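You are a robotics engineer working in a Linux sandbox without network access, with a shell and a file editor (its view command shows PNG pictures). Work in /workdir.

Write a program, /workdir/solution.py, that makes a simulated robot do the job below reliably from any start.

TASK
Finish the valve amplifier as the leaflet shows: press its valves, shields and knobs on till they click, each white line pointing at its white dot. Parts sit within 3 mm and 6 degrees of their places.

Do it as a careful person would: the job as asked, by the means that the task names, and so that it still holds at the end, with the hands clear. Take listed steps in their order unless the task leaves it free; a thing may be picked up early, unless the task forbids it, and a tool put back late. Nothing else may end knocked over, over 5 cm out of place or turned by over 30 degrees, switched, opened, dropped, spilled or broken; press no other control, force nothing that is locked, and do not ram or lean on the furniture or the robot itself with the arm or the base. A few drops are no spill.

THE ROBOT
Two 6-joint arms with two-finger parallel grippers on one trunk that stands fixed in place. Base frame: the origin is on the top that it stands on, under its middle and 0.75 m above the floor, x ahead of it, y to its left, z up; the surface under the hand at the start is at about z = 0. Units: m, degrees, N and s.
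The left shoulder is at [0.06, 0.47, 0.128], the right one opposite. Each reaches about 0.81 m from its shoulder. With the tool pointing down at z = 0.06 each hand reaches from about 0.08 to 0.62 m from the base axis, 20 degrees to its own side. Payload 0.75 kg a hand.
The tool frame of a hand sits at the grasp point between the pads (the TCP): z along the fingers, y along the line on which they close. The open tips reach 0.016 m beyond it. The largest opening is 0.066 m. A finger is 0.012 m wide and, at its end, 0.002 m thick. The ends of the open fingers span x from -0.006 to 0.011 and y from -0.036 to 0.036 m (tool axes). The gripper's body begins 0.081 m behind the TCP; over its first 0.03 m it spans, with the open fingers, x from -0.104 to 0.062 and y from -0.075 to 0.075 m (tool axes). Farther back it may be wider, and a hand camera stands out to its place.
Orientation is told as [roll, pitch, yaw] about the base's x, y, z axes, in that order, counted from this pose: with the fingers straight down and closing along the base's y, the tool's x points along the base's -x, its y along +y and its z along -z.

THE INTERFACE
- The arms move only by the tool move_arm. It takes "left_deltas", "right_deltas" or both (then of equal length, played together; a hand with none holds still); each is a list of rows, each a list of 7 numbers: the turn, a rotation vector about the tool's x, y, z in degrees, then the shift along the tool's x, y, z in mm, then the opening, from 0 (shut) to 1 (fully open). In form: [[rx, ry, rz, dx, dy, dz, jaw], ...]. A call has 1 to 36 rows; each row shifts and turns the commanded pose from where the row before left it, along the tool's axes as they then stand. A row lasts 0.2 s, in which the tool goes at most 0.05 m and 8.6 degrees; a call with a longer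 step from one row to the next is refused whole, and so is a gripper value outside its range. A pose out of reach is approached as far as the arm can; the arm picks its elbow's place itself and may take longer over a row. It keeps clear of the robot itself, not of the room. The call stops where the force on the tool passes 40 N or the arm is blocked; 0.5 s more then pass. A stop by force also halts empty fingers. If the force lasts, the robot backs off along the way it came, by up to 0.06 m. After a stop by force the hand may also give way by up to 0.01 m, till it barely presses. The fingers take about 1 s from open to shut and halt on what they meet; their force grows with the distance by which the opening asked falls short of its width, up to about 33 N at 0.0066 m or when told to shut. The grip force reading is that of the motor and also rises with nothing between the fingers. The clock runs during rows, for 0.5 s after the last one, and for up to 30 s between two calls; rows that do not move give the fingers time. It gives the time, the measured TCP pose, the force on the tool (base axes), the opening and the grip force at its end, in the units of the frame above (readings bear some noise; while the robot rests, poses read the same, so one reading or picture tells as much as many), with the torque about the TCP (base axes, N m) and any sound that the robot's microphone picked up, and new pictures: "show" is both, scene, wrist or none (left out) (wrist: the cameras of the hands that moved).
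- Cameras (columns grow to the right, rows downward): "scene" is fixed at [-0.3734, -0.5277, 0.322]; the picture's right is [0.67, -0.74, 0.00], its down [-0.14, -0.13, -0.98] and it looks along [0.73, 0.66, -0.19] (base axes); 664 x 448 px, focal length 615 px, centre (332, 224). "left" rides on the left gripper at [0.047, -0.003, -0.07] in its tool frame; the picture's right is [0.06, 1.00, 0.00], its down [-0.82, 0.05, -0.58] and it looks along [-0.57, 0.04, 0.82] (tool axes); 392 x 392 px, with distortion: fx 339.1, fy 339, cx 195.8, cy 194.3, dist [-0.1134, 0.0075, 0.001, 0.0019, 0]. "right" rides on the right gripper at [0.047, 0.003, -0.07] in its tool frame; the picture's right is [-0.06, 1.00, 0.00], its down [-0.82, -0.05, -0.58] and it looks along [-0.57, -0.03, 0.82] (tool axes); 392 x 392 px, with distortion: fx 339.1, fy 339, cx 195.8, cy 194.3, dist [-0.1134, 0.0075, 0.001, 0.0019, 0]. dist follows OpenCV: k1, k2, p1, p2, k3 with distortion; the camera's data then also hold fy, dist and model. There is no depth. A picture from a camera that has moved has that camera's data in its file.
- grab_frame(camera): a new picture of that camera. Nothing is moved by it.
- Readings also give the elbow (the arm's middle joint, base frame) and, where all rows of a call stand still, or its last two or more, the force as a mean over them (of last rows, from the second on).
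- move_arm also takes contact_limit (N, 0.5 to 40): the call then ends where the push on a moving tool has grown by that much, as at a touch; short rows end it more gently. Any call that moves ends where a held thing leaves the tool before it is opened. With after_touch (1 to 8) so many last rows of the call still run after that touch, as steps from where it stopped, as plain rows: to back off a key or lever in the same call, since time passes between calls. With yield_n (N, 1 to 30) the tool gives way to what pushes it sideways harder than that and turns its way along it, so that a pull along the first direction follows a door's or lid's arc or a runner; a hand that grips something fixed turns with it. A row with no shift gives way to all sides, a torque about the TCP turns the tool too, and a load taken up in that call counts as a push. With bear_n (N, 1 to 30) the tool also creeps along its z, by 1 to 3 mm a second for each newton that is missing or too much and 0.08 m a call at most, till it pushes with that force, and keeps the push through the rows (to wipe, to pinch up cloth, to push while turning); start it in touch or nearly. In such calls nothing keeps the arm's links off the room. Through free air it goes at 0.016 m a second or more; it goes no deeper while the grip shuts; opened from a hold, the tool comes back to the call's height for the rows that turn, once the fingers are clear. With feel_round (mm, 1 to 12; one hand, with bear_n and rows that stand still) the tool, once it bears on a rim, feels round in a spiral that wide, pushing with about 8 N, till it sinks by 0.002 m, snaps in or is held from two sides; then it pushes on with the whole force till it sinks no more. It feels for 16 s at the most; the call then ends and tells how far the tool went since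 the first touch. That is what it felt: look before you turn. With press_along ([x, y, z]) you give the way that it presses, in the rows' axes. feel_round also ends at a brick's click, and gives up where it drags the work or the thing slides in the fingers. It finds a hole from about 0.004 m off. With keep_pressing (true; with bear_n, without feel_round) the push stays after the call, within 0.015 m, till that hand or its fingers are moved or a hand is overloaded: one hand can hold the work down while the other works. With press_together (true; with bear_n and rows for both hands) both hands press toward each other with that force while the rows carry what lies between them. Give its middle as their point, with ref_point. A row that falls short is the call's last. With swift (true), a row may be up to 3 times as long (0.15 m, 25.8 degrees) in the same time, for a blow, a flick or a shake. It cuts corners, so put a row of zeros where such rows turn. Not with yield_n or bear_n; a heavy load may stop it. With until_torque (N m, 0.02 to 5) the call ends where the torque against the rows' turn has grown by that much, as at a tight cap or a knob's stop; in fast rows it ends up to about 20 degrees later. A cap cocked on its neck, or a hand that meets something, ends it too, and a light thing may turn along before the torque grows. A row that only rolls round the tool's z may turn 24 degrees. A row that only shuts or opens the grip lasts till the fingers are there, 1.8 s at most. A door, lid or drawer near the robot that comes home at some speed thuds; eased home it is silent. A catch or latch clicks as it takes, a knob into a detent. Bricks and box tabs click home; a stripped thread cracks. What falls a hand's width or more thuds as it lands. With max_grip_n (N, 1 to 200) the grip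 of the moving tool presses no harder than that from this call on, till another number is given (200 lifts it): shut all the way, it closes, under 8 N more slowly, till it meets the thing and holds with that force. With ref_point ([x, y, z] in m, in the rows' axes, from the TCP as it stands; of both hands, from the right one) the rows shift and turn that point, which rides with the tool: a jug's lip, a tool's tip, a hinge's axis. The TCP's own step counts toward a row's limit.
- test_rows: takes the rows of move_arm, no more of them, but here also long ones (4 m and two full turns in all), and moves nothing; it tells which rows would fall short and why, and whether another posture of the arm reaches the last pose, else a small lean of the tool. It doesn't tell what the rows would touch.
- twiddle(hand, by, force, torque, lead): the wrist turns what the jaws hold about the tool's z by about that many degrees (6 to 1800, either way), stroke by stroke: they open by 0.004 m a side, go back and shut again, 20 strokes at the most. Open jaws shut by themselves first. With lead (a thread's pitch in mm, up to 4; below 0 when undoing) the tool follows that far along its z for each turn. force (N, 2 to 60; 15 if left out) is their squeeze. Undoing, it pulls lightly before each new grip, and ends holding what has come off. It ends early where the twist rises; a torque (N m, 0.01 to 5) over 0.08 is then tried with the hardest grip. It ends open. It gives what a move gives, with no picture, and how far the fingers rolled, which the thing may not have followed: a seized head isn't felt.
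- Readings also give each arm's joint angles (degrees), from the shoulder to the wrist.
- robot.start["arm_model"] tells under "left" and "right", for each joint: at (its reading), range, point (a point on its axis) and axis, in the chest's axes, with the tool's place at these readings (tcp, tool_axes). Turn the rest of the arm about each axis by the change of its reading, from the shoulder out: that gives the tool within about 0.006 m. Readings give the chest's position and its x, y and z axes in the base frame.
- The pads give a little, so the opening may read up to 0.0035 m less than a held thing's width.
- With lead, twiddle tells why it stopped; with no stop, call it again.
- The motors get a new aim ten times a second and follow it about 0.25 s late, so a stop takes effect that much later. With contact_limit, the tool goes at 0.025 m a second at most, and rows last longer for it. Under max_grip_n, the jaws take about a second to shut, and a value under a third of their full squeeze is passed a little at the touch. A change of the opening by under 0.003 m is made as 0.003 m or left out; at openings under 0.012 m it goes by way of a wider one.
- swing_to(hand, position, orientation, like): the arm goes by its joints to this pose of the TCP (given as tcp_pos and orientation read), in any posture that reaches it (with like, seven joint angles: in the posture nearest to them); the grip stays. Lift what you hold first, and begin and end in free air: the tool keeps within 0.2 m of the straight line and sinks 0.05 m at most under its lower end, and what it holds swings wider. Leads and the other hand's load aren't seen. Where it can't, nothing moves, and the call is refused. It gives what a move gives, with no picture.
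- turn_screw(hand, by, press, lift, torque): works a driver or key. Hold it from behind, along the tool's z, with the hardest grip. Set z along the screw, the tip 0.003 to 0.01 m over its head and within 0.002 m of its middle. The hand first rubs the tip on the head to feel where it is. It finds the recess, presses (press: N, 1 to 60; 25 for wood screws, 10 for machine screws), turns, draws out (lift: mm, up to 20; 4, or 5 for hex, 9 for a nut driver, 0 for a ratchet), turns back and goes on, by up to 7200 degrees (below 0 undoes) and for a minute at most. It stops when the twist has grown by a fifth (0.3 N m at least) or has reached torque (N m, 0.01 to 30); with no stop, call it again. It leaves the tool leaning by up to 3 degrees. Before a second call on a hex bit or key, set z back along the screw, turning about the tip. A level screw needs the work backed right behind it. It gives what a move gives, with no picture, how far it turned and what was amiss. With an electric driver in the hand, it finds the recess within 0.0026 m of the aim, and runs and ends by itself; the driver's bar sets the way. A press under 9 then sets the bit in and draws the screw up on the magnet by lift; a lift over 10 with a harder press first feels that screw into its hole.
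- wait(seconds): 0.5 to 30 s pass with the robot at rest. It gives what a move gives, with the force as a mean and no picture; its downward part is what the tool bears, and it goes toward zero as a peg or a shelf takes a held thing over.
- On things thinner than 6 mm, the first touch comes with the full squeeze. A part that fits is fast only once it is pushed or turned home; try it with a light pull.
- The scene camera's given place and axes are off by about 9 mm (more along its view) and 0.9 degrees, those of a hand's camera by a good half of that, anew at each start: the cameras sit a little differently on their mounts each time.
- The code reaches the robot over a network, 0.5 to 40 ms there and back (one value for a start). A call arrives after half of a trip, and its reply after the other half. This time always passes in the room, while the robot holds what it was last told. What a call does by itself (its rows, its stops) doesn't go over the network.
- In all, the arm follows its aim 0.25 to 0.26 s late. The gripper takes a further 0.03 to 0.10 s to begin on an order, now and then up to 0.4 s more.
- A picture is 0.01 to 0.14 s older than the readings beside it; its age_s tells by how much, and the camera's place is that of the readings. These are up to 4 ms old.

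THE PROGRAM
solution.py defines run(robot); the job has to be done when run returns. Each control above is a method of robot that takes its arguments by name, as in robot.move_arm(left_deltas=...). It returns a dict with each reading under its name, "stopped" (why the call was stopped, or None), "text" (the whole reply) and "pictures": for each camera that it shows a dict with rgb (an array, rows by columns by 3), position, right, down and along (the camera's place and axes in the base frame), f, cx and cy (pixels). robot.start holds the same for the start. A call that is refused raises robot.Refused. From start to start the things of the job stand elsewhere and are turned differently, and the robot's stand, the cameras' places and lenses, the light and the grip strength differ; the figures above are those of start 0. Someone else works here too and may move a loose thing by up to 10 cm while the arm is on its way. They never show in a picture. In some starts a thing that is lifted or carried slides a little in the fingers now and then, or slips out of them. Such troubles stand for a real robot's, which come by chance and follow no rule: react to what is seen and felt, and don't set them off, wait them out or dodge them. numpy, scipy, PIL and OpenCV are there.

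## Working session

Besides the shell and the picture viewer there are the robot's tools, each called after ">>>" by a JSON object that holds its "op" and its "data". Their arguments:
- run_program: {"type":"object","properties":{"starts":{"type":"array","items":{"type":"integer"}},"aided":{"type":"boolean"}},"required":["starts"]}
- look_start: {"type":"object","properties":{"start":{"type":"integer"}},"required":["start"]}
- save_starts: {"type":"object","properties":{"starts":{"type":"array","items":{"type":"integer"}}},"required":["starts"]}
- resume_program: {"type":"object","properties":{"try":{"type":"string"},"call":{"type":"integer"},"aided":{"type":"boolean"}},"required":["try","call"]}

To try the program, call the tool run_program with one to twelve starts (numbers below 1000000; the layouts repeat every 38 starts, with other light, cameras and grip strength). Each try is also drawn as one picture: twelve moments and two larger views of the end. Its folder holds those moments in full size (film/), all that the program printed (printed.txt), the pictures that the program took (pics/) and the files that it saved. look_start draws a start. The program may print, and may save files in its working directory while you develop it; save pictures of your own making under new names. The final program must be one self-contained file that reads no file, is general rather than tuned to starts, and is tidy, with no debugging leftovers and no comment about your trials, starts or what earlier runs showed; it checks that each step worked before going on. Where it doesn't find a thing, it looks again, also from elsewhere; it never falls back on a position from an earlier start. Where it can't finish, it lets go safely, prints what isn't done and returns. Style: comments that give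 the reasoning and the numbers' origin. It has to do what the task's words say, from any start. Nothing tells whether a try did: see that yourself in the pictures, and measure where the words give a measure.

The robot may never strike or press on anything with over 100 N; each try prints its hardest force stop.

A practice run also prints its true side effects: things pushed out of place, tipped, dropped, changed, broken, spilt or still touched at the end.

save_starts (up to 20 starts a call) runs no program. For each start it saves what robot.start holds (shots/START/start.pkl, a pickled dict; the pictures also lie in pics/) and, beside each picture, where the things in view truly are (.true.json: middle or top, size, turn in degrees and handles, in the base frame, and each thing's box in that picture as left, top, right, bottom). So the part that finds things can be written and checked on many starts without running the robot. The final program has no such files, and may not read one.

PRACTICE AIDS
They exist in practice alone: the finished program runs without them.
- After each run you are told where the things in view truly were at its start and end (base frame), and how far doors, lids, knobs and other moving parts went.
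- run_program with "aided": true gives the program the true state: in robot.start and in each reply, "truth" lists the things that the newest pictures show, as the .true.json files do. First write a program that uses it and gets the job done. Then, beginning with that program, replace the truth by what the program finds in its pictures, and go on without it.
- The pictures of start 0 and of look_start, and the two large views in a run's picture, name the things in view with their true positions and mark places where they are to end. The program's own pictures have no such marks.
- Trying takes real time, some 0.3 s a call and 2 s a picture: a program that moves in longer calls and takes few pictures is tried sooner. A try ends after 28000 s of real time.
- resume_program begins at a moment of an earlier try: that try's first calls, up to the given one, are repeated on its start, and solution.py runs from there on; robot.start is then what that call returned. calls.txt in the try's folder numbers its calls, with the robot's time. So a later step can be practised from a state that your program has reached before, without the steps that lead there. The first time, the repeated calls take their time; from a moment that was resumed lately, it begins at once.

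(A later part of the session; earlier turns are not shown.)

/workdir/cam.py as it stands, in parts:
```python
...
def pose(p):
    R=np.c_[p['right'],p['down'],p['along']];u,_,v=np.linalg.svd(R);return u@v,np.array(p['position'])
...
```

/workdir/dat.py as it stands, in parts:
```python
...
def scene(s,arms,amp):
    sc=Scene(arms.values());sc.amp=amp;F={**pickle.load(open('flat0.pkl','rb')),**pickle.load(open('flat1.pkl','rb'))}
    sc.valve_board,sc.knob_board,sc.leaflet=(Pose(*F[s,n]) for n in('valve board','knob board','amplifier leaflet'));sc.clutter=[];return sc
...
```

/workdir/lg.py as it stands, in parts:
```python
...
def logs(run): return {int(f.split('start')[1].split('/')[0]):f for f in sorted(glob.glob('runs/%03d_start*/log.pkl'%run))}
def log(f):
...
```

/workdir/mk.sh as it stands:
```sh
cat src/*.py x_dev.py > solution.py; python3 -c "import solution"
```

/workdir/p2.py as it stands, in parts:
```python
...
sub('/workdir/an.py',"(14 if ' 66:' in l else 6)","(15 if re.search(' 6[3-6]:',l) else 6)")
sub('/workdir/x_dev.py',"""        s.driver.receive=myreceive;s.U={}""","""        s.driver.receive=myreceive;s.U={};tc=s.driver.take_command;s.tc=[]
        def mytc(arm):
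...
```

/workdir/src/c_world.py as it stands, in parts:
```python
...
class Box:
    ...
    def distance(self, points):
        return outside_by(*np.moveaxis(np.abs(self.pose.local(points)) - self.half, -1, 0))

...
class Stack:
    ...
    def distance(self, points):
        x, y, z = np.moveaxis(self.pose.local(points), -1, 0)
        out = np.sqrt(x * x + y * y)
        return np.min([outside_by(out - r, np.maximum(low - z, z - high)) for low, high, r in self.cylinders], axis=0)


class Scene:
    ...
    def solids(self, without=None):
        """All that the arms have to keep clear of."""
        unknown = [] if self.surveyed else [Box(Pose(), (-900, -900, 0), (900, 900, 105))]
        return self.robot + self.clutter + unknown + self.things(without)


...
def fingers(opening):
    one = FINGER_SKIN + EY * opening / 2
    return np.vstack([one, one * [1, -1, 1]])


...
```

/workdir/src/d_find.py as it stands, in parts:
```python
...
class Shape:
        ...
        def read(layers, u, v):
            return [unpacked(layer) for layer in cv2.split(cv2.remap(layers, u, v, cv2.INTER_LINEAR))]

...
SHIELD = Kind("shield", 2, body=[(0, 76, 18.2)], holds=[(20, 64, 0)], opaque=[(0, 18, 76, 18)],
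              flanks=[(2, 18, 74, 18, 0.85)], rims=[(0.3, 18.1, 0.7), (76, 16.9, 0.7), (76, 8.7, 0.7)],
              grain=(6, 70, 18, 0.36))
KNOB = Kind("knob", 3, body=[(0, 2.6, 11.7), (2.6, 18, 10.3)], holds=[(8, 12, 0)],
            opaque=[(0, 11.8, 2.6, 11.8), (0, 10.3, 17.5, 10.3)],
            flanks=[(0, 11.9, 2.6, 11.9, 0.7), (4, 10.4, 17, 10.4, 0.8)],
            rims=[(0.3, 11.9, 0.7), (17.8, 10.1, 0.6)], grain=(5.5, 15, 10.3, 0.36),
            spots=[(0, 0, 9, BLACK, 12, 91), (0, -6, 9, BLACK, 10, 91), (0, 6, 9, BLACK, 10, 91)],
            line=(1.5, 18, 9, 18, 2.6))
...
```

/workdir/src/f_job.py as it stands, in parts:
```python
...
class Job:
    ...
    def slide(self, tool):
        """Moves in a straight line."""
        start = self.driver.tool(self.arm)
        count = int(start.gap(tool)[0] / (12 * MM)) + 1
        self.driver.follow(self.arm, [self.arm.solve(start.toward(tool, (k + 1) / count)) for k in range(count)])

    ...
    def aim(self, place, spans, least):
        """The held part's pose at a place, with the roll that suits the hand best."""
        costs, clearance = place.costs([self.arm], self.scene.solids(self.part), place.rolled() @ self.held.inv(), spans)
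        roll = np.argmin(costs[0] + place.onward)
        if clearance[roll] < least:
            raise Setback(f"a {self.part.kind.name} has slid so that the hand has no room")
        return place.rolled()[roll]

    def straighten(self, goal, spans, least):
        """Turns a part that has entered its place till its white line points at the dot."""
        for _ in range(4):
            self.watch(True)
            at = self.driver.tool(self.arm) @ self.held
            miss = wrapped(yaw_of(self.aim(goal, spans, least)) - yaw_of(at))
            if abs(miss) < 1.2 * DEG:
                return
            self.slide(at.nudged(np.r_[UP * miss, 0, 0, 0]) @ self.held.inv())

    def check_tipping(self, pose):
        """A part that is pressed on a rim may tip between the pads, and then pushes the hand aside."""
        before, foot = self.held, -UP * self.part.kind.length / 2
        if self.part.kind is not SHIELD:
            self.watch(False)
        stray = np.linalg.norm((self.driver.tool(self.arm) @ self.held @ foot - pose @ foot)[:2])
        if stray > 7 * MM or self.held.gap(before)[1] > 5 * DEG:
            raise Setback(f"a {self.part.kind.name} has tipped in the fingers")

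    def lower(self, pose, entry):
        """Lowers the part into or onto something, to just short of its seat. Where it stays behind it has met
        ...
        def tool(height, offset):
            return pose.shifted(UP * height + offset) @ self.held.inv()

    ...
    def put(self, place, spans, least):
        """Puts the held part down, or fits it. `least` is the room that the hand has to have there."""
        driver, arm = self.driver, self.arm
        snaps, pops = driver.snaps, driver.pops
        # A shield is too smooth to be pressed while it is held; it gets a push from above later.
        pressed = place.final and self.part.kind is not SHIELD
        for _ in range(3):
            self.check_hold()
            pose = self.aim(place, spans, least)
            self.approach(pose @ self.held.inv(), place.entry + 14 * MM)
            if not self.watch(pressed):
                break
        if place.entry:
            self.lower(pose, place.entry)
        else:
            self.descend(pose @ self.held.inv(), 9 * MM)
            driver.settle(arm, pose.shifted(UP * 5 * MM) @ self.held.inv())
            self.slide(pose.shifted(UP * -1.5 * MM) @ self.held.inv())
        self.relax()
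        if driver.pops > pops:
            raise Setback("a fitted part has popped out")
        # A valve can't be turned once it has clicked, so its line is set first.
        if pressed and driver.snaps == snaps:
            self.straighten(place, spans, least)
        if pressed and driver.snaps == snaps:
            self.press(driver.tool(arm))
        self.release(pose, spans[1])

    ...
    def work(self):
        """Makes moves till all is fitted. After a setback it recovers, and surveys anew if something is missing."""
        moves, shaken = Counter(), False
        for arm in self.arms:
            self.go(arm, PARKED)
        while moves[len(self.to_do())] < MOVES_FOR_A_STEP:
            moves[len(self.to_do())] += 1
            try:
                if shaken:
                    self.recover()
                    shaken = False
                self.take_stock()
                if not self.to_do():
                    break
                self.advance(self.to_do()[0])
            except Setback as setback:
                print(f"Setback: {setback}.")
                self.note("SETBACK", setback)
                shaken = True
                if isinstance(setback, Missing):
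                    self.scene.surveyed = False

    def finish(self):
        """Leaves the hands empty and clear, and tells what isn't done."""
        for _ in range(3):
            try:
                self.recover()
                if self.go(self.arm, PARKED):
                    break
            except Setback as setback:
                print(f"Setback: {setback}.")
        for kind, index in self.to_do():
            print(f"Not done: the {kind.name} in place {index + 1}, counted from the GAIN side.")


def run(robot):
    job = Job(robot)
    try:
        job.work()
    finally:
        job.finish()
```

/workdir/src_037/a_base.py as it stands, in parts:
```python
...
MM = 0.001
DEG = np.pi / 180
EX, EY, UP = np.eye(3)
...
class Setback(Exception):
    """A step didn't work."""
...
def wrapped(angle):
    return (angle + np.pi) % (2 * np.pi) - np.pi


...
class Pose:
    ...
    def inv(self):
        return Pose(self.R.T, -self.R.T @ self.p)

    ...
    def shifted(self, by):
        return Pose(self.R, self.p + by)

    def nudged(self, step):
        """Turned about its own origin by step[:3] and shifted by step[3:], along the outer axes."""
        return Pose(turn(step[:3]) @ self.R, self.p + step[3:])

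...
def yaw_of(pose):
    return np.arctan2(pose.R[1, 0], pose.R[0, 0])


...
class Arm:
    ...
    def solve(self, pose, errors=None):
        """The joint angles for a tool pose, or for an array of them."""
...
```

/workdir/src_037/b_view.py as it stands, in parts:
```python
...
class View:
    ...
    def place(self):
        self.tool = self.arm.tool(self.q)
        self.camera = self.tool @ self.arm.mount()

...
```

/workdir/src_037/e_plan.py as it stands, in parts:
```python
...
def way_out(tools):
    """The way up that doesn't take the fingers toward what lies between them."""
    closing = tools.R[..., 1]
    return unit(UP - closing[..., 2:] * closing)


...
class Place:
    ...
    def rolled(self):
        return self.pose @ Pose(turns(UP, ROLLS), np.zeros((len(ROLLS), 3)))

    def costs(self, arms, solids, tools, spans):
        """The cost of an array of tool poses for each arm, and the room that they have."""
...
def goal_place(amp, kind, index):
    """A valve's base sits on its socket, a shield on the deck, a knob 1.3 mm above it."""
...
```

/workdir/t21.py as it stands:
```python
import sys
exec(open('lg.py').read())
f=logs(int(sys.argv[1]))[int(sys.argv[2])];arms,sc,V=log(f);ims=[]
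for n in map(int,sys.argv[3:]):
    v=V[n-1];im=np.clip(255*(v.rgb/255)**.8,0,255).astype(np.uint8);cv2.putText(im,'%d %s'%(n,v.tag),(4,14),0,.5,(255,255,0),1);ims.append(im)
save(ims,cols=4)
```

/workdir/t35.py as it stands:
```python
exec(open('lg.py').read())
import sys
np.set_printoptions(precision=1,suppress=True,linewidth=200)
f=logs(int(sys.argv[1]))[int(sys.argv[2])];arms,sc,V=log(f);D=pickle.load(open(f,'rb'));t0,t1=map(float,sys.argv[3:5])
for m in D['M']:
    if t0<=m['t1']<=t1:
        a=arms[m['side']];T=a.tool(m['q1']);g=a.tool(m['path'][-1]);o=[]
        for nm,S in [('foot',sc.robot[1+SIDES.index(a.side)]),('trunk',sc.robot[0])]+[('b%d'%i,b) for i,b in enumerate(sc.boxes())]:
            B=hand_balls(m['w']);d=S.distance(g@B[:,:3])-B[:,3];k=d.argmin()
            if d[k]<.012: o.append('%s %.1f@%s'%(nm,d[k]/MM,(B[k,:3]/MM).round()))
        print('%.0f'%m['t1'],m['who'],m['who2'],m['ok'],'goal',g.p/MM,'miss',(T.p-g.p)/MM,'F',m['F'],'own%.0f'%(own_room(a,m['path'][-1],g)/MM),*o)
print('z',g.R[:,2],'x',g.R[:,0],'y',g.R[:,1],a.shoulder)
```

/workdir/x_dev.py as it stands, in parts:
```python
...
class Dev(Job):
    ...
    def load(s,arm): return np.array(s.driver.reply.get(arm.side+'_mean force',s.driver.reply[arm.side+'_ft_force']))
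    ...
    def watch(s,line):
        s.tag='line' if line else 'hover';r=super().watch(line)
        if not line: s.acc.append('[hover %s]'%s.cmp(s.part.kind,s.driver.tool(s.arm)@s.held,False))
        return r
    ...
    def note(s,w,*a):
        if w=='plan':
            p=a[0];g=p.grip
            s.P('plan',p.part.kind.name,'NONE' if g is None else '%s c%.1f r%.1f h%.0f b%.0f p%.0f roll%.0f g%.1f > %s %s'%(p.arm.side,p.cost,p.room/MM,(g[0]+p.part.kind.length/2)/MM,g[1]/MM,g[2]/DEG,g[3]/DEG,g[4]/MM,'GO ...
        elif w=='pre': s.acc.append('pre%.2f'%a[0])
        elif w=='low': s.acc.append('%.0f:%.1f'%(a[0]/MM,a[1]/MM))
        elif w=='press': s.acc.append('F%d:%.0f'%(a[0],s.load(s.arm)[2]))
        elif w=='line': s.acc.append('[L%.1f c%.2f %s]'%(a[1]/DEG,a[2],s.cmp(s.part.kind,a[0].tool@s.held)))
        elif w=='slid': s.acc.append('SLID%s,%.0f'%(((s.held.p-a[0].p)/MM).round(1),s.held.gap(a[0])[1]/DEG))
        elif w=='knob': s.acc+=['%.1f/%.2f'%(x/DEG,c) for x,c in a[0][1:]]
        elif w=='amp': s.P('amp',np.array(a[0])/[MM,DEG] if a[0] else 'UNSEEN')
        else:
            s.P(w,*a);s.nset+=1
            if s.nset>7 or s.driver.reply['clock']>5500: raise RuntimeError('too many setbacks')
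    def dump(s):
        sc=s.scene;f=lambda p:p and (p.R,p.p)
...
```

```bash
cd /workdir; export OMP_NUM_THREADS=1 OPENBLAS_NUM_THREADS=1; python3 - <<'E'
exec(open('lg.py').read())
np.set_printoptions(precision=1,suppress=True,linewidth=200)
f=logs(37)[30];arms,sc,V=log(f);a=arms['right']
for v in V[131:133]:
    sc.parts=[p for p in v.parts if np.linalg.norm(p.pose.p[:2]-[.344,-.208])>.01];g=goal_place(sc.amp,SHIELD,1);held=v.held
    print(v.n,held.p/MM,held.R[:,2]*100)
    tools=g.rolled()@held.inv();spans=np.array([.0364,.0364+.016]);c,r=g.costs([a],sc.solids(),tools,spans);print(c[0],r/MM)
    k=np.argsort(c[0])[0];t=tools[k]
    for rise in (0,.02,.04,.06):
      for w in spans:
        P=t.shifted(way_out(t)*rise)@fingers(w);d=[s.distance(P).min() for s in sc.solids()];i=np.argmin(d);print(rise,w,'%.1f'%(d[i]/MM),sc.solids()[i].pose.p/MM,end=' | ')
    print()
E
python3 t35.py 37 30 1485 1500 | cut -c1-190
```

```text
132 [ 6.6 -0.  15.3] [-28.8  -0.  -95.8]
[0.4 1.1 inf inf inf inf inf inf inf inf inf inf inf inf inf inf inf inf inf inf inf inf 3.8 0.4] [ 4.4  4.4 -inf -inf -inf -inf -inf -inf -inf -inf -inf -inf -inf -inf -inf -inf -inf -inf -inf -inf -inf -inf  1.6  4.4]
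0 0.0364 4.4 [357.6  31.   86. ] | 0 0.0524 8.4 [358.7 -18.9  86. ] | 0.02 0.0364 4.4 [357.6  31.   86. ] | 0.02 0.0524 12.4 [357.6  31.   86. ] | 0.04 0.0364 14.3 [357.6  31.   86. ] | 0.04 0.0524 15.8 [356.5  82.   99. ] | 0.06 0.0364 21.8 [356.5  82.   99. ] | 0.06 0.0524 20.2 [356.5  82.   99. ] | 
133 [ 8.  0. 18.] [-25.5   0.  -96.7]
[inf inf inf inf inf inf inf inf inf inf inf inf inf inf inf inf inf inf inf inf inf inf inf inf] [-inf -inf -inf -inf -inf -inf -inf -inf -inf -inf -inf -inf -inf -inf -inf -inf -inf -inf -inf -inf -inf -inf -inf -inf]
0 0.0364 4.4 [357.6  31.   86. ] | 0 0.0524 8.3 [293.7   2.6  51. ] | 0.02 0.0364 4.4 [357.6  31.   86. ] | 0.02 0.0524 12.4 [357.6  31.   86. ] | 0.04 0.0364 16.6 [357.6  31.   86. ] | 0.04 0.0524 21.4 [357.6  31.   86. ] | 0.06 0.0364 26.7 [356.5  82.   99. ] | 0.06 0.0524 27.1 [356.5  82.   99. ] | 
1487 go approach True goal [ 240.1 -194.2   59.1] miss [-0.8 -3.2  5.2] F [ 3.  -8.6  1.1] own206
1490 settle descend True goal [ 240.1 -194.2   64.3] miss [-0.8  0.7 -6.2] F [-1.7  2.9 -2.5] own206
1491 settle descend True goal [ 240.1 -194.2   64.3] miss [ 0.3 -0.3 -4.1] F [  3.9 -10.6   0.4] own206
1492 slide sink True goal [ 240.1 -194.2   57.3] miss [-0.2  1.3 -2. ] F [-1.8  4.3 -2.1] own206
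1494 slide sink True goal [ 240.2 -195.    51.3] miss [-0.  -0.5  6.8] F [ 3.1 -6.7  1.7] own206
1495 slide sink True goal [ 240.2 -195.    48.3] miss [ 0.4 -1.9 10.2] F [-1.   1.2  1.5] own206
1497 slide withdraw True goal [ 240.4 -196.8   78.4] miss [-0.3 -0.5 -3.9] F [  6.1 -12.5   0.4] own206
z [-0.1 -0.7 -0.7] x [ 0.2  0.7 -0.7] y [ 1.  -0.2  0. ] [0.1 0.5 0.1]
```

```bash
cd /workdir; export OMP_NUM_THREADS=1 OPENBLAS_NUM_THREADS=1; python3 - <<'E'
exec(open('lg.py').read())
np.set_printoptions(precision=1,suppress=True,linewidth=200)
f=logs(37)[30];arms,sc,V=log(f);a=arms['right']
for v in V[131:133]:
    g=goal_place(sc.amp,SHIELD,1);t=(g.rolled()@v.held.inv())[0];print(a.solve(t)/DEG,a.solve(t.shifted(way_out(t)*.095))/DEG)
D=pickle.load(open(f,'rb'));last=None
for n,d in enumerate(D['V'],1):
    T=sorted([(round(t['centre'][0]*200)*5,round(t['centre'][1]*200)*5,round(t['centre'][2]*1000),round(t['tilt']/30)) for t in d['truth'] if t['name']=='pointer knob'])
    if 170<n<205 and T!=last: print(n,d['t'],d['tag'],d['side'],T);last=T
E
awk '$1>1400 && $1<2160' runs/037_start30/log.txt | cut -c1-200 | grep -v " amp "
```

```text
[59.9 38.  58.4  0.7 66.7 -8.1] [60.  39.8 36.8  0.5 86.4 -7.2]
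[60.1 39.9 54.   0.3 71.1 -7.7] [60.1 44.4 27.4  0.2 93.2 -6.9]
171 1436.7 knob right [(240, -200, 17, 0), (315, -80, 11, 3), (415, 0, 61, 0)]
188 1580.3 closed right [(240, -195, 17, 0), (315, -80, 11, 3), (415, 0, 61, 0)]
189 1589.1 hover right [(235, -155, 41, 0), (315, -80, 11, 3), (415, 0, 61, 0)]
190 1603.7 down right [(235, -155, 17, 0), (315, -80, 11, 3), (415, 0, 61, 0)]
194 1626.0 examine right [(315, -80, 11, 3), (320, -150, 17, 0), (415, 0, 61, 0)]
1429 168    [L0.9 c1.17 e-0.4,0.8,-0.8 t0/0 y-0.7] 8:9.8 3:7.9 [hover e0.3,0.0,-0.1 t0/0] 8:3.1 [L0.2 c1.15 e-0.5,0.4,-0.6 t0/0 y-0.2] F14:15 <snap> F18:18 d[ 0.3  0.1 -1.7] [pressed w20.1 e-0.1,0.7,-
1430 169   put e0.1,0.1,0.0 t0/0 y0.0 CLICKED
1446 173 knob miss 0.1 -0.1/1.08 0.4/1.06 -0.3/0.65 e0.1,0.1,0.0 t0/0 y0.0
1470 177 examine knob [ 239. -200.   16.] n 4 q0.29 f119 l0.66 e0.1,0.4,-0.8 t0/0 y-1.5 
1470 177 plan knob left c7.8 r3.8 h12 b11 p-41 roll132 g4.9 > UP [413. 328.   9.] cpu 135
1495 178    pre0.35
1495 178 SETBACK the hand met something on its way down
1516 182 knob miss -0.5 -0.2/1.17 -0.8/1.16 -0.3/0.78 e0.1,0.1,0.0 t0/0 y0.0
1555 186 examine knob [ 239. -200.   16.] n 4 q0.32 f138 l0.66 e0.5,0.4,-1.1 t0/0 y0.8 
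1555 186 plan knob right c7.6 r4.9 h12 b10 p-0 roll-7 g5.1 > UP [ 238. -156.   17.] cpu 143
1582 188    pre0.34 [closed w20.8 e0.2,-0.0,-1.1 t0/0 y0.8]
1607 190    [hover e0.8,0.5,-0.6 t0/0] [down w20.8 e0.5,-0.2,-1.4 t0/0 y0.8]
1607 191   put e1.6,-0.6,0.0 t0/0 
1662 200 examine knob [ 228. -165.   -9.] n 8 q0.10 f7  e-92.8,-11.7,-25.5 t71/0 y49.0 GONE
1662 200 SETBACK a knob is not where it was
1828 233 survey [1, 1, 1] kno2:0.30 kno87:0.22  cpu 163
1852 236 knob miss -0.8 -0.8/1.16 -0.9/1.16 -0.5/0.79 e0.1,0.1,0.0 t0/0 y0.0
1878 240 examine knob [ 322. -153.   17.] n 4 q0.36 f132 l0.68 e0.7,0.4,-0.4 t0/0 y1.1 
1878 240 plan knob right c5.6 r5.0 h12 b10 p0 roll11 g5.9 > UP [ 264. -136.   17.] cpu 171
1918 242    pre0.40 [closed w20.5 e-0.1,0.2,-0.4 t0/0 y2.1]
1940 244    [hover e0.2,-0.2,-0.1 t0/0] [down w20.5 e-0.4,0.2,-0.2 t0/0 y1.7]
1941 245   put e-0.2,-0.3,0.0 t0/0 
1973 250 examine knob [ 264. -136.   16.] n 4 q0.34 f134 l0.63 e-0.1,0.0,-0.7 t0/0 y-0.0 
1973 250 plan knob left c2.0 r5.0 h12 b12 p-21 roll268 g6.9 > GOAL [415.  57.  61.] cpu 176
2007 252    pre0.30 [closed w20.8 e0.1,0.0,-0.7 t0/0 y-0.0]
2036 256    [L-3.4 c0.94 e0.2,0.2,-0.2 t0/0 y0.1] [L0.1 c0.93 e0.6,0.2,-0.1 t1/1 y-3.0] 8:8.0 2:2.1 [L-0.1 c0.89 e-0.2,0.9,0.0 t0/0 y-2.8] F14:15 <snap> F18:18 d[ 0.2  0.1 -1.9] [pressed w20.8 e0.1,0.
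2036 257   put e-0.0,0.1,0.0 t0/0 y-4.0 CLICKED
2056 261 knob miss 4.4 4.5/1.16 4.3/1.18 4.5/1.21 e-0.0,0.1,0.0 t0/0 y-4.0
2108 268 knob miss -1.1 0.1/1.19 -1.7/1.18 -1.7/1.23 e-0.0,0.1,0.0 t0/0 y1.0
2142 272 examine knob [316. -85.  11.] n 4 q0.21 f83  e0.1,-0.0,-0.3 t89/88 
2142 272 plan knob right c21.8 r3.5 h8 b11 p-118 roll90 g4.6 > LIE [163. -39.  12.] cpu 192
```

```bash
cd /workdir; export OMP_NUM_THREADS=1 OPENBLAS_NUM_THREADS=1; python3 an.py 37 35 32 | cut -c1-420 | grep -A3 -B2 "L25\|SLID.*,1[0-9]" | head -12; python3 t21.py 37 35 179 180 181
```

```text
1717 233 SETBACK a fitted part has popped out
2132 266 plan knob right c3.7 r3.5 h12 b11 p-22 roll305 g3.8 > GOAL [256. 136.  61.] cpu 270
2179 270    [L1.5 c0.70 e-0.3,-0.2,-0.3 t0/0 y-2.0] 8:8.5 2:4.6 SLID[-0.1  0.  -1.4],13 [L6.0 c0.50 e-0.1,-0.2,0.8 t13/7 y-1.4]
2179 270 SETBACK a knob has slid so that the hand has no room
2322 288 knob miss 2.8 3.0/1.08 3.1/0.86 2.5/1.04 e-0.2,-0.2,0.0 t0/0 y-3.0
2522 316 END 0 sync [0.25 0.72 1.  ] [1.32 0.8  1.  ]
--
 545  75 plan short valve left c18.0 r4.3 h4 b8 p89 roll124 g6.0 > LIE [172. 315.  15.] cpu 76
1522 176 plan knob left c5.8 r2.3 h11 b12 p-29 roll146 g2.6 > GOAL [243. 114.  61.] cpu 173
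1581 180    [L-2.8 c0.73 e-0.0,-0.0,-0.4 t0/0 y-0.1] 8:7.9 2:1.0 [L25.2 c0.62 e0.6,0.0,-0.6 t0/6 y-1.1]
1581 180 SETBACK a knob has slid so that the hand has no room
1991 228 END 0 sync [0.37 0.73 1.  ] [2.79 0.8  1.  ]
```

View /workdir/v/a.png

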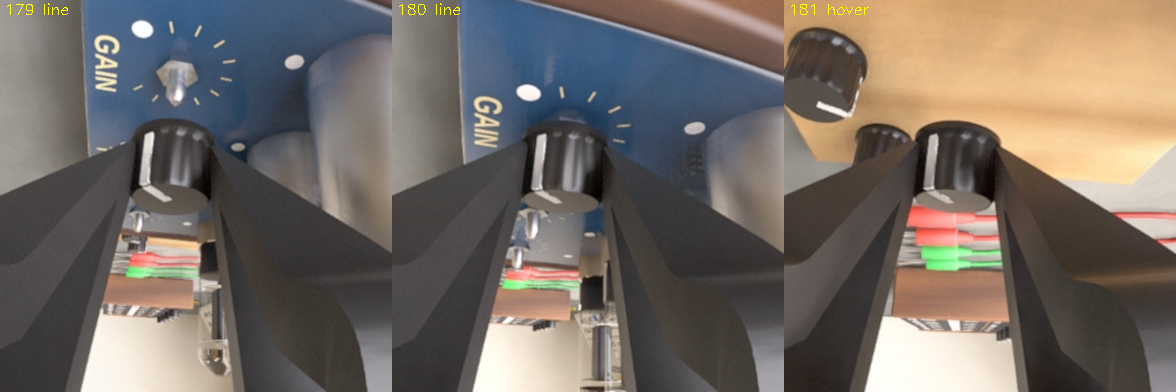

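```bash
cd /workdir; export OMP_NUM_THREADS=1 OPENBLAS_NUM_THREADS=1; python3 - <<'E'
import sys;sys.path.insert(0,'/workdir');from ed import *
sub('f','has slid so that the hand has no room")','has slid so that it can\'t be brought to its place")')
cut('f',"    def straighten(","    def check_tipping",'''    def straighten(self, goal, spans, least):
        """Turns a part that has entered its place till its white line points at the dot."""
        for _ in range(4):
            self.watch(True)
            at = self.driver.tool(self.arm) @ self.held
            miss = wrapped(yaw_of(goal.pose) - yaw_of(at))
            # The key leaves 12 degrees of play, so more is a misreading. Only a knob can be set right later.
            if abs(miss) > 15 * DEG and self.part.kind is KNOB:
                return
            if abs(miss) > 15 * DEG:
                raise Setback("a valve's line can't be read")
            self.aim(goal, spans, least)
            if abs(miss) < 1.2 * DEG:
                return
            self.slide(at.nudged(np.r_[UP * miss, 0, 0, 0]) @ self.held.inv())

''')
sub('f',"""        snaps, pops = driver.snaps, driver.pops
        # A shield""","""        snaps = driver.snaps
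        # A shield""")
sub('f',"""        if place.entry:
            self.lower(""","""        pops = driver.pops
        if place.entry:
            self.lower(""")
cut('f',"            except Setback as setback:\n                print(f\"Setback: {setback}.\")\n                self.note","    def finish",'''            except Exception as trouble:
                # Whatever has gone wrong, foreseen or not, the hand has to be made safe first.
                print(f"Setback: {trouble}.")
                self.note("SETBACK", trouble)
                shaken = True
                if isinstance(trouble, Missing):
                    self.scene.surveyed = False

''')
sub('f','''            except Setback as setback:
                print(f"Setback: {setback}.")
        for kind''','''            except Exception as trouble:
                print(f"Setback: {trouble}.")
        for kind''')
sub('f','''    try:
        job.work()
    finally:
        job.finish()
''','''    job.work()
    job.finish()
''')
sub('/workdir/x_dev.py',"            s.P(w,*a);s.nset+=1\n","            s.P(w,*a);s.nset+=1\n            if not isinstance(a[0],Setback): s.P('Traceback',traceback.format_exc()[-700:])\n")
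E
sh mk.sh
```

```text
(no output)
```

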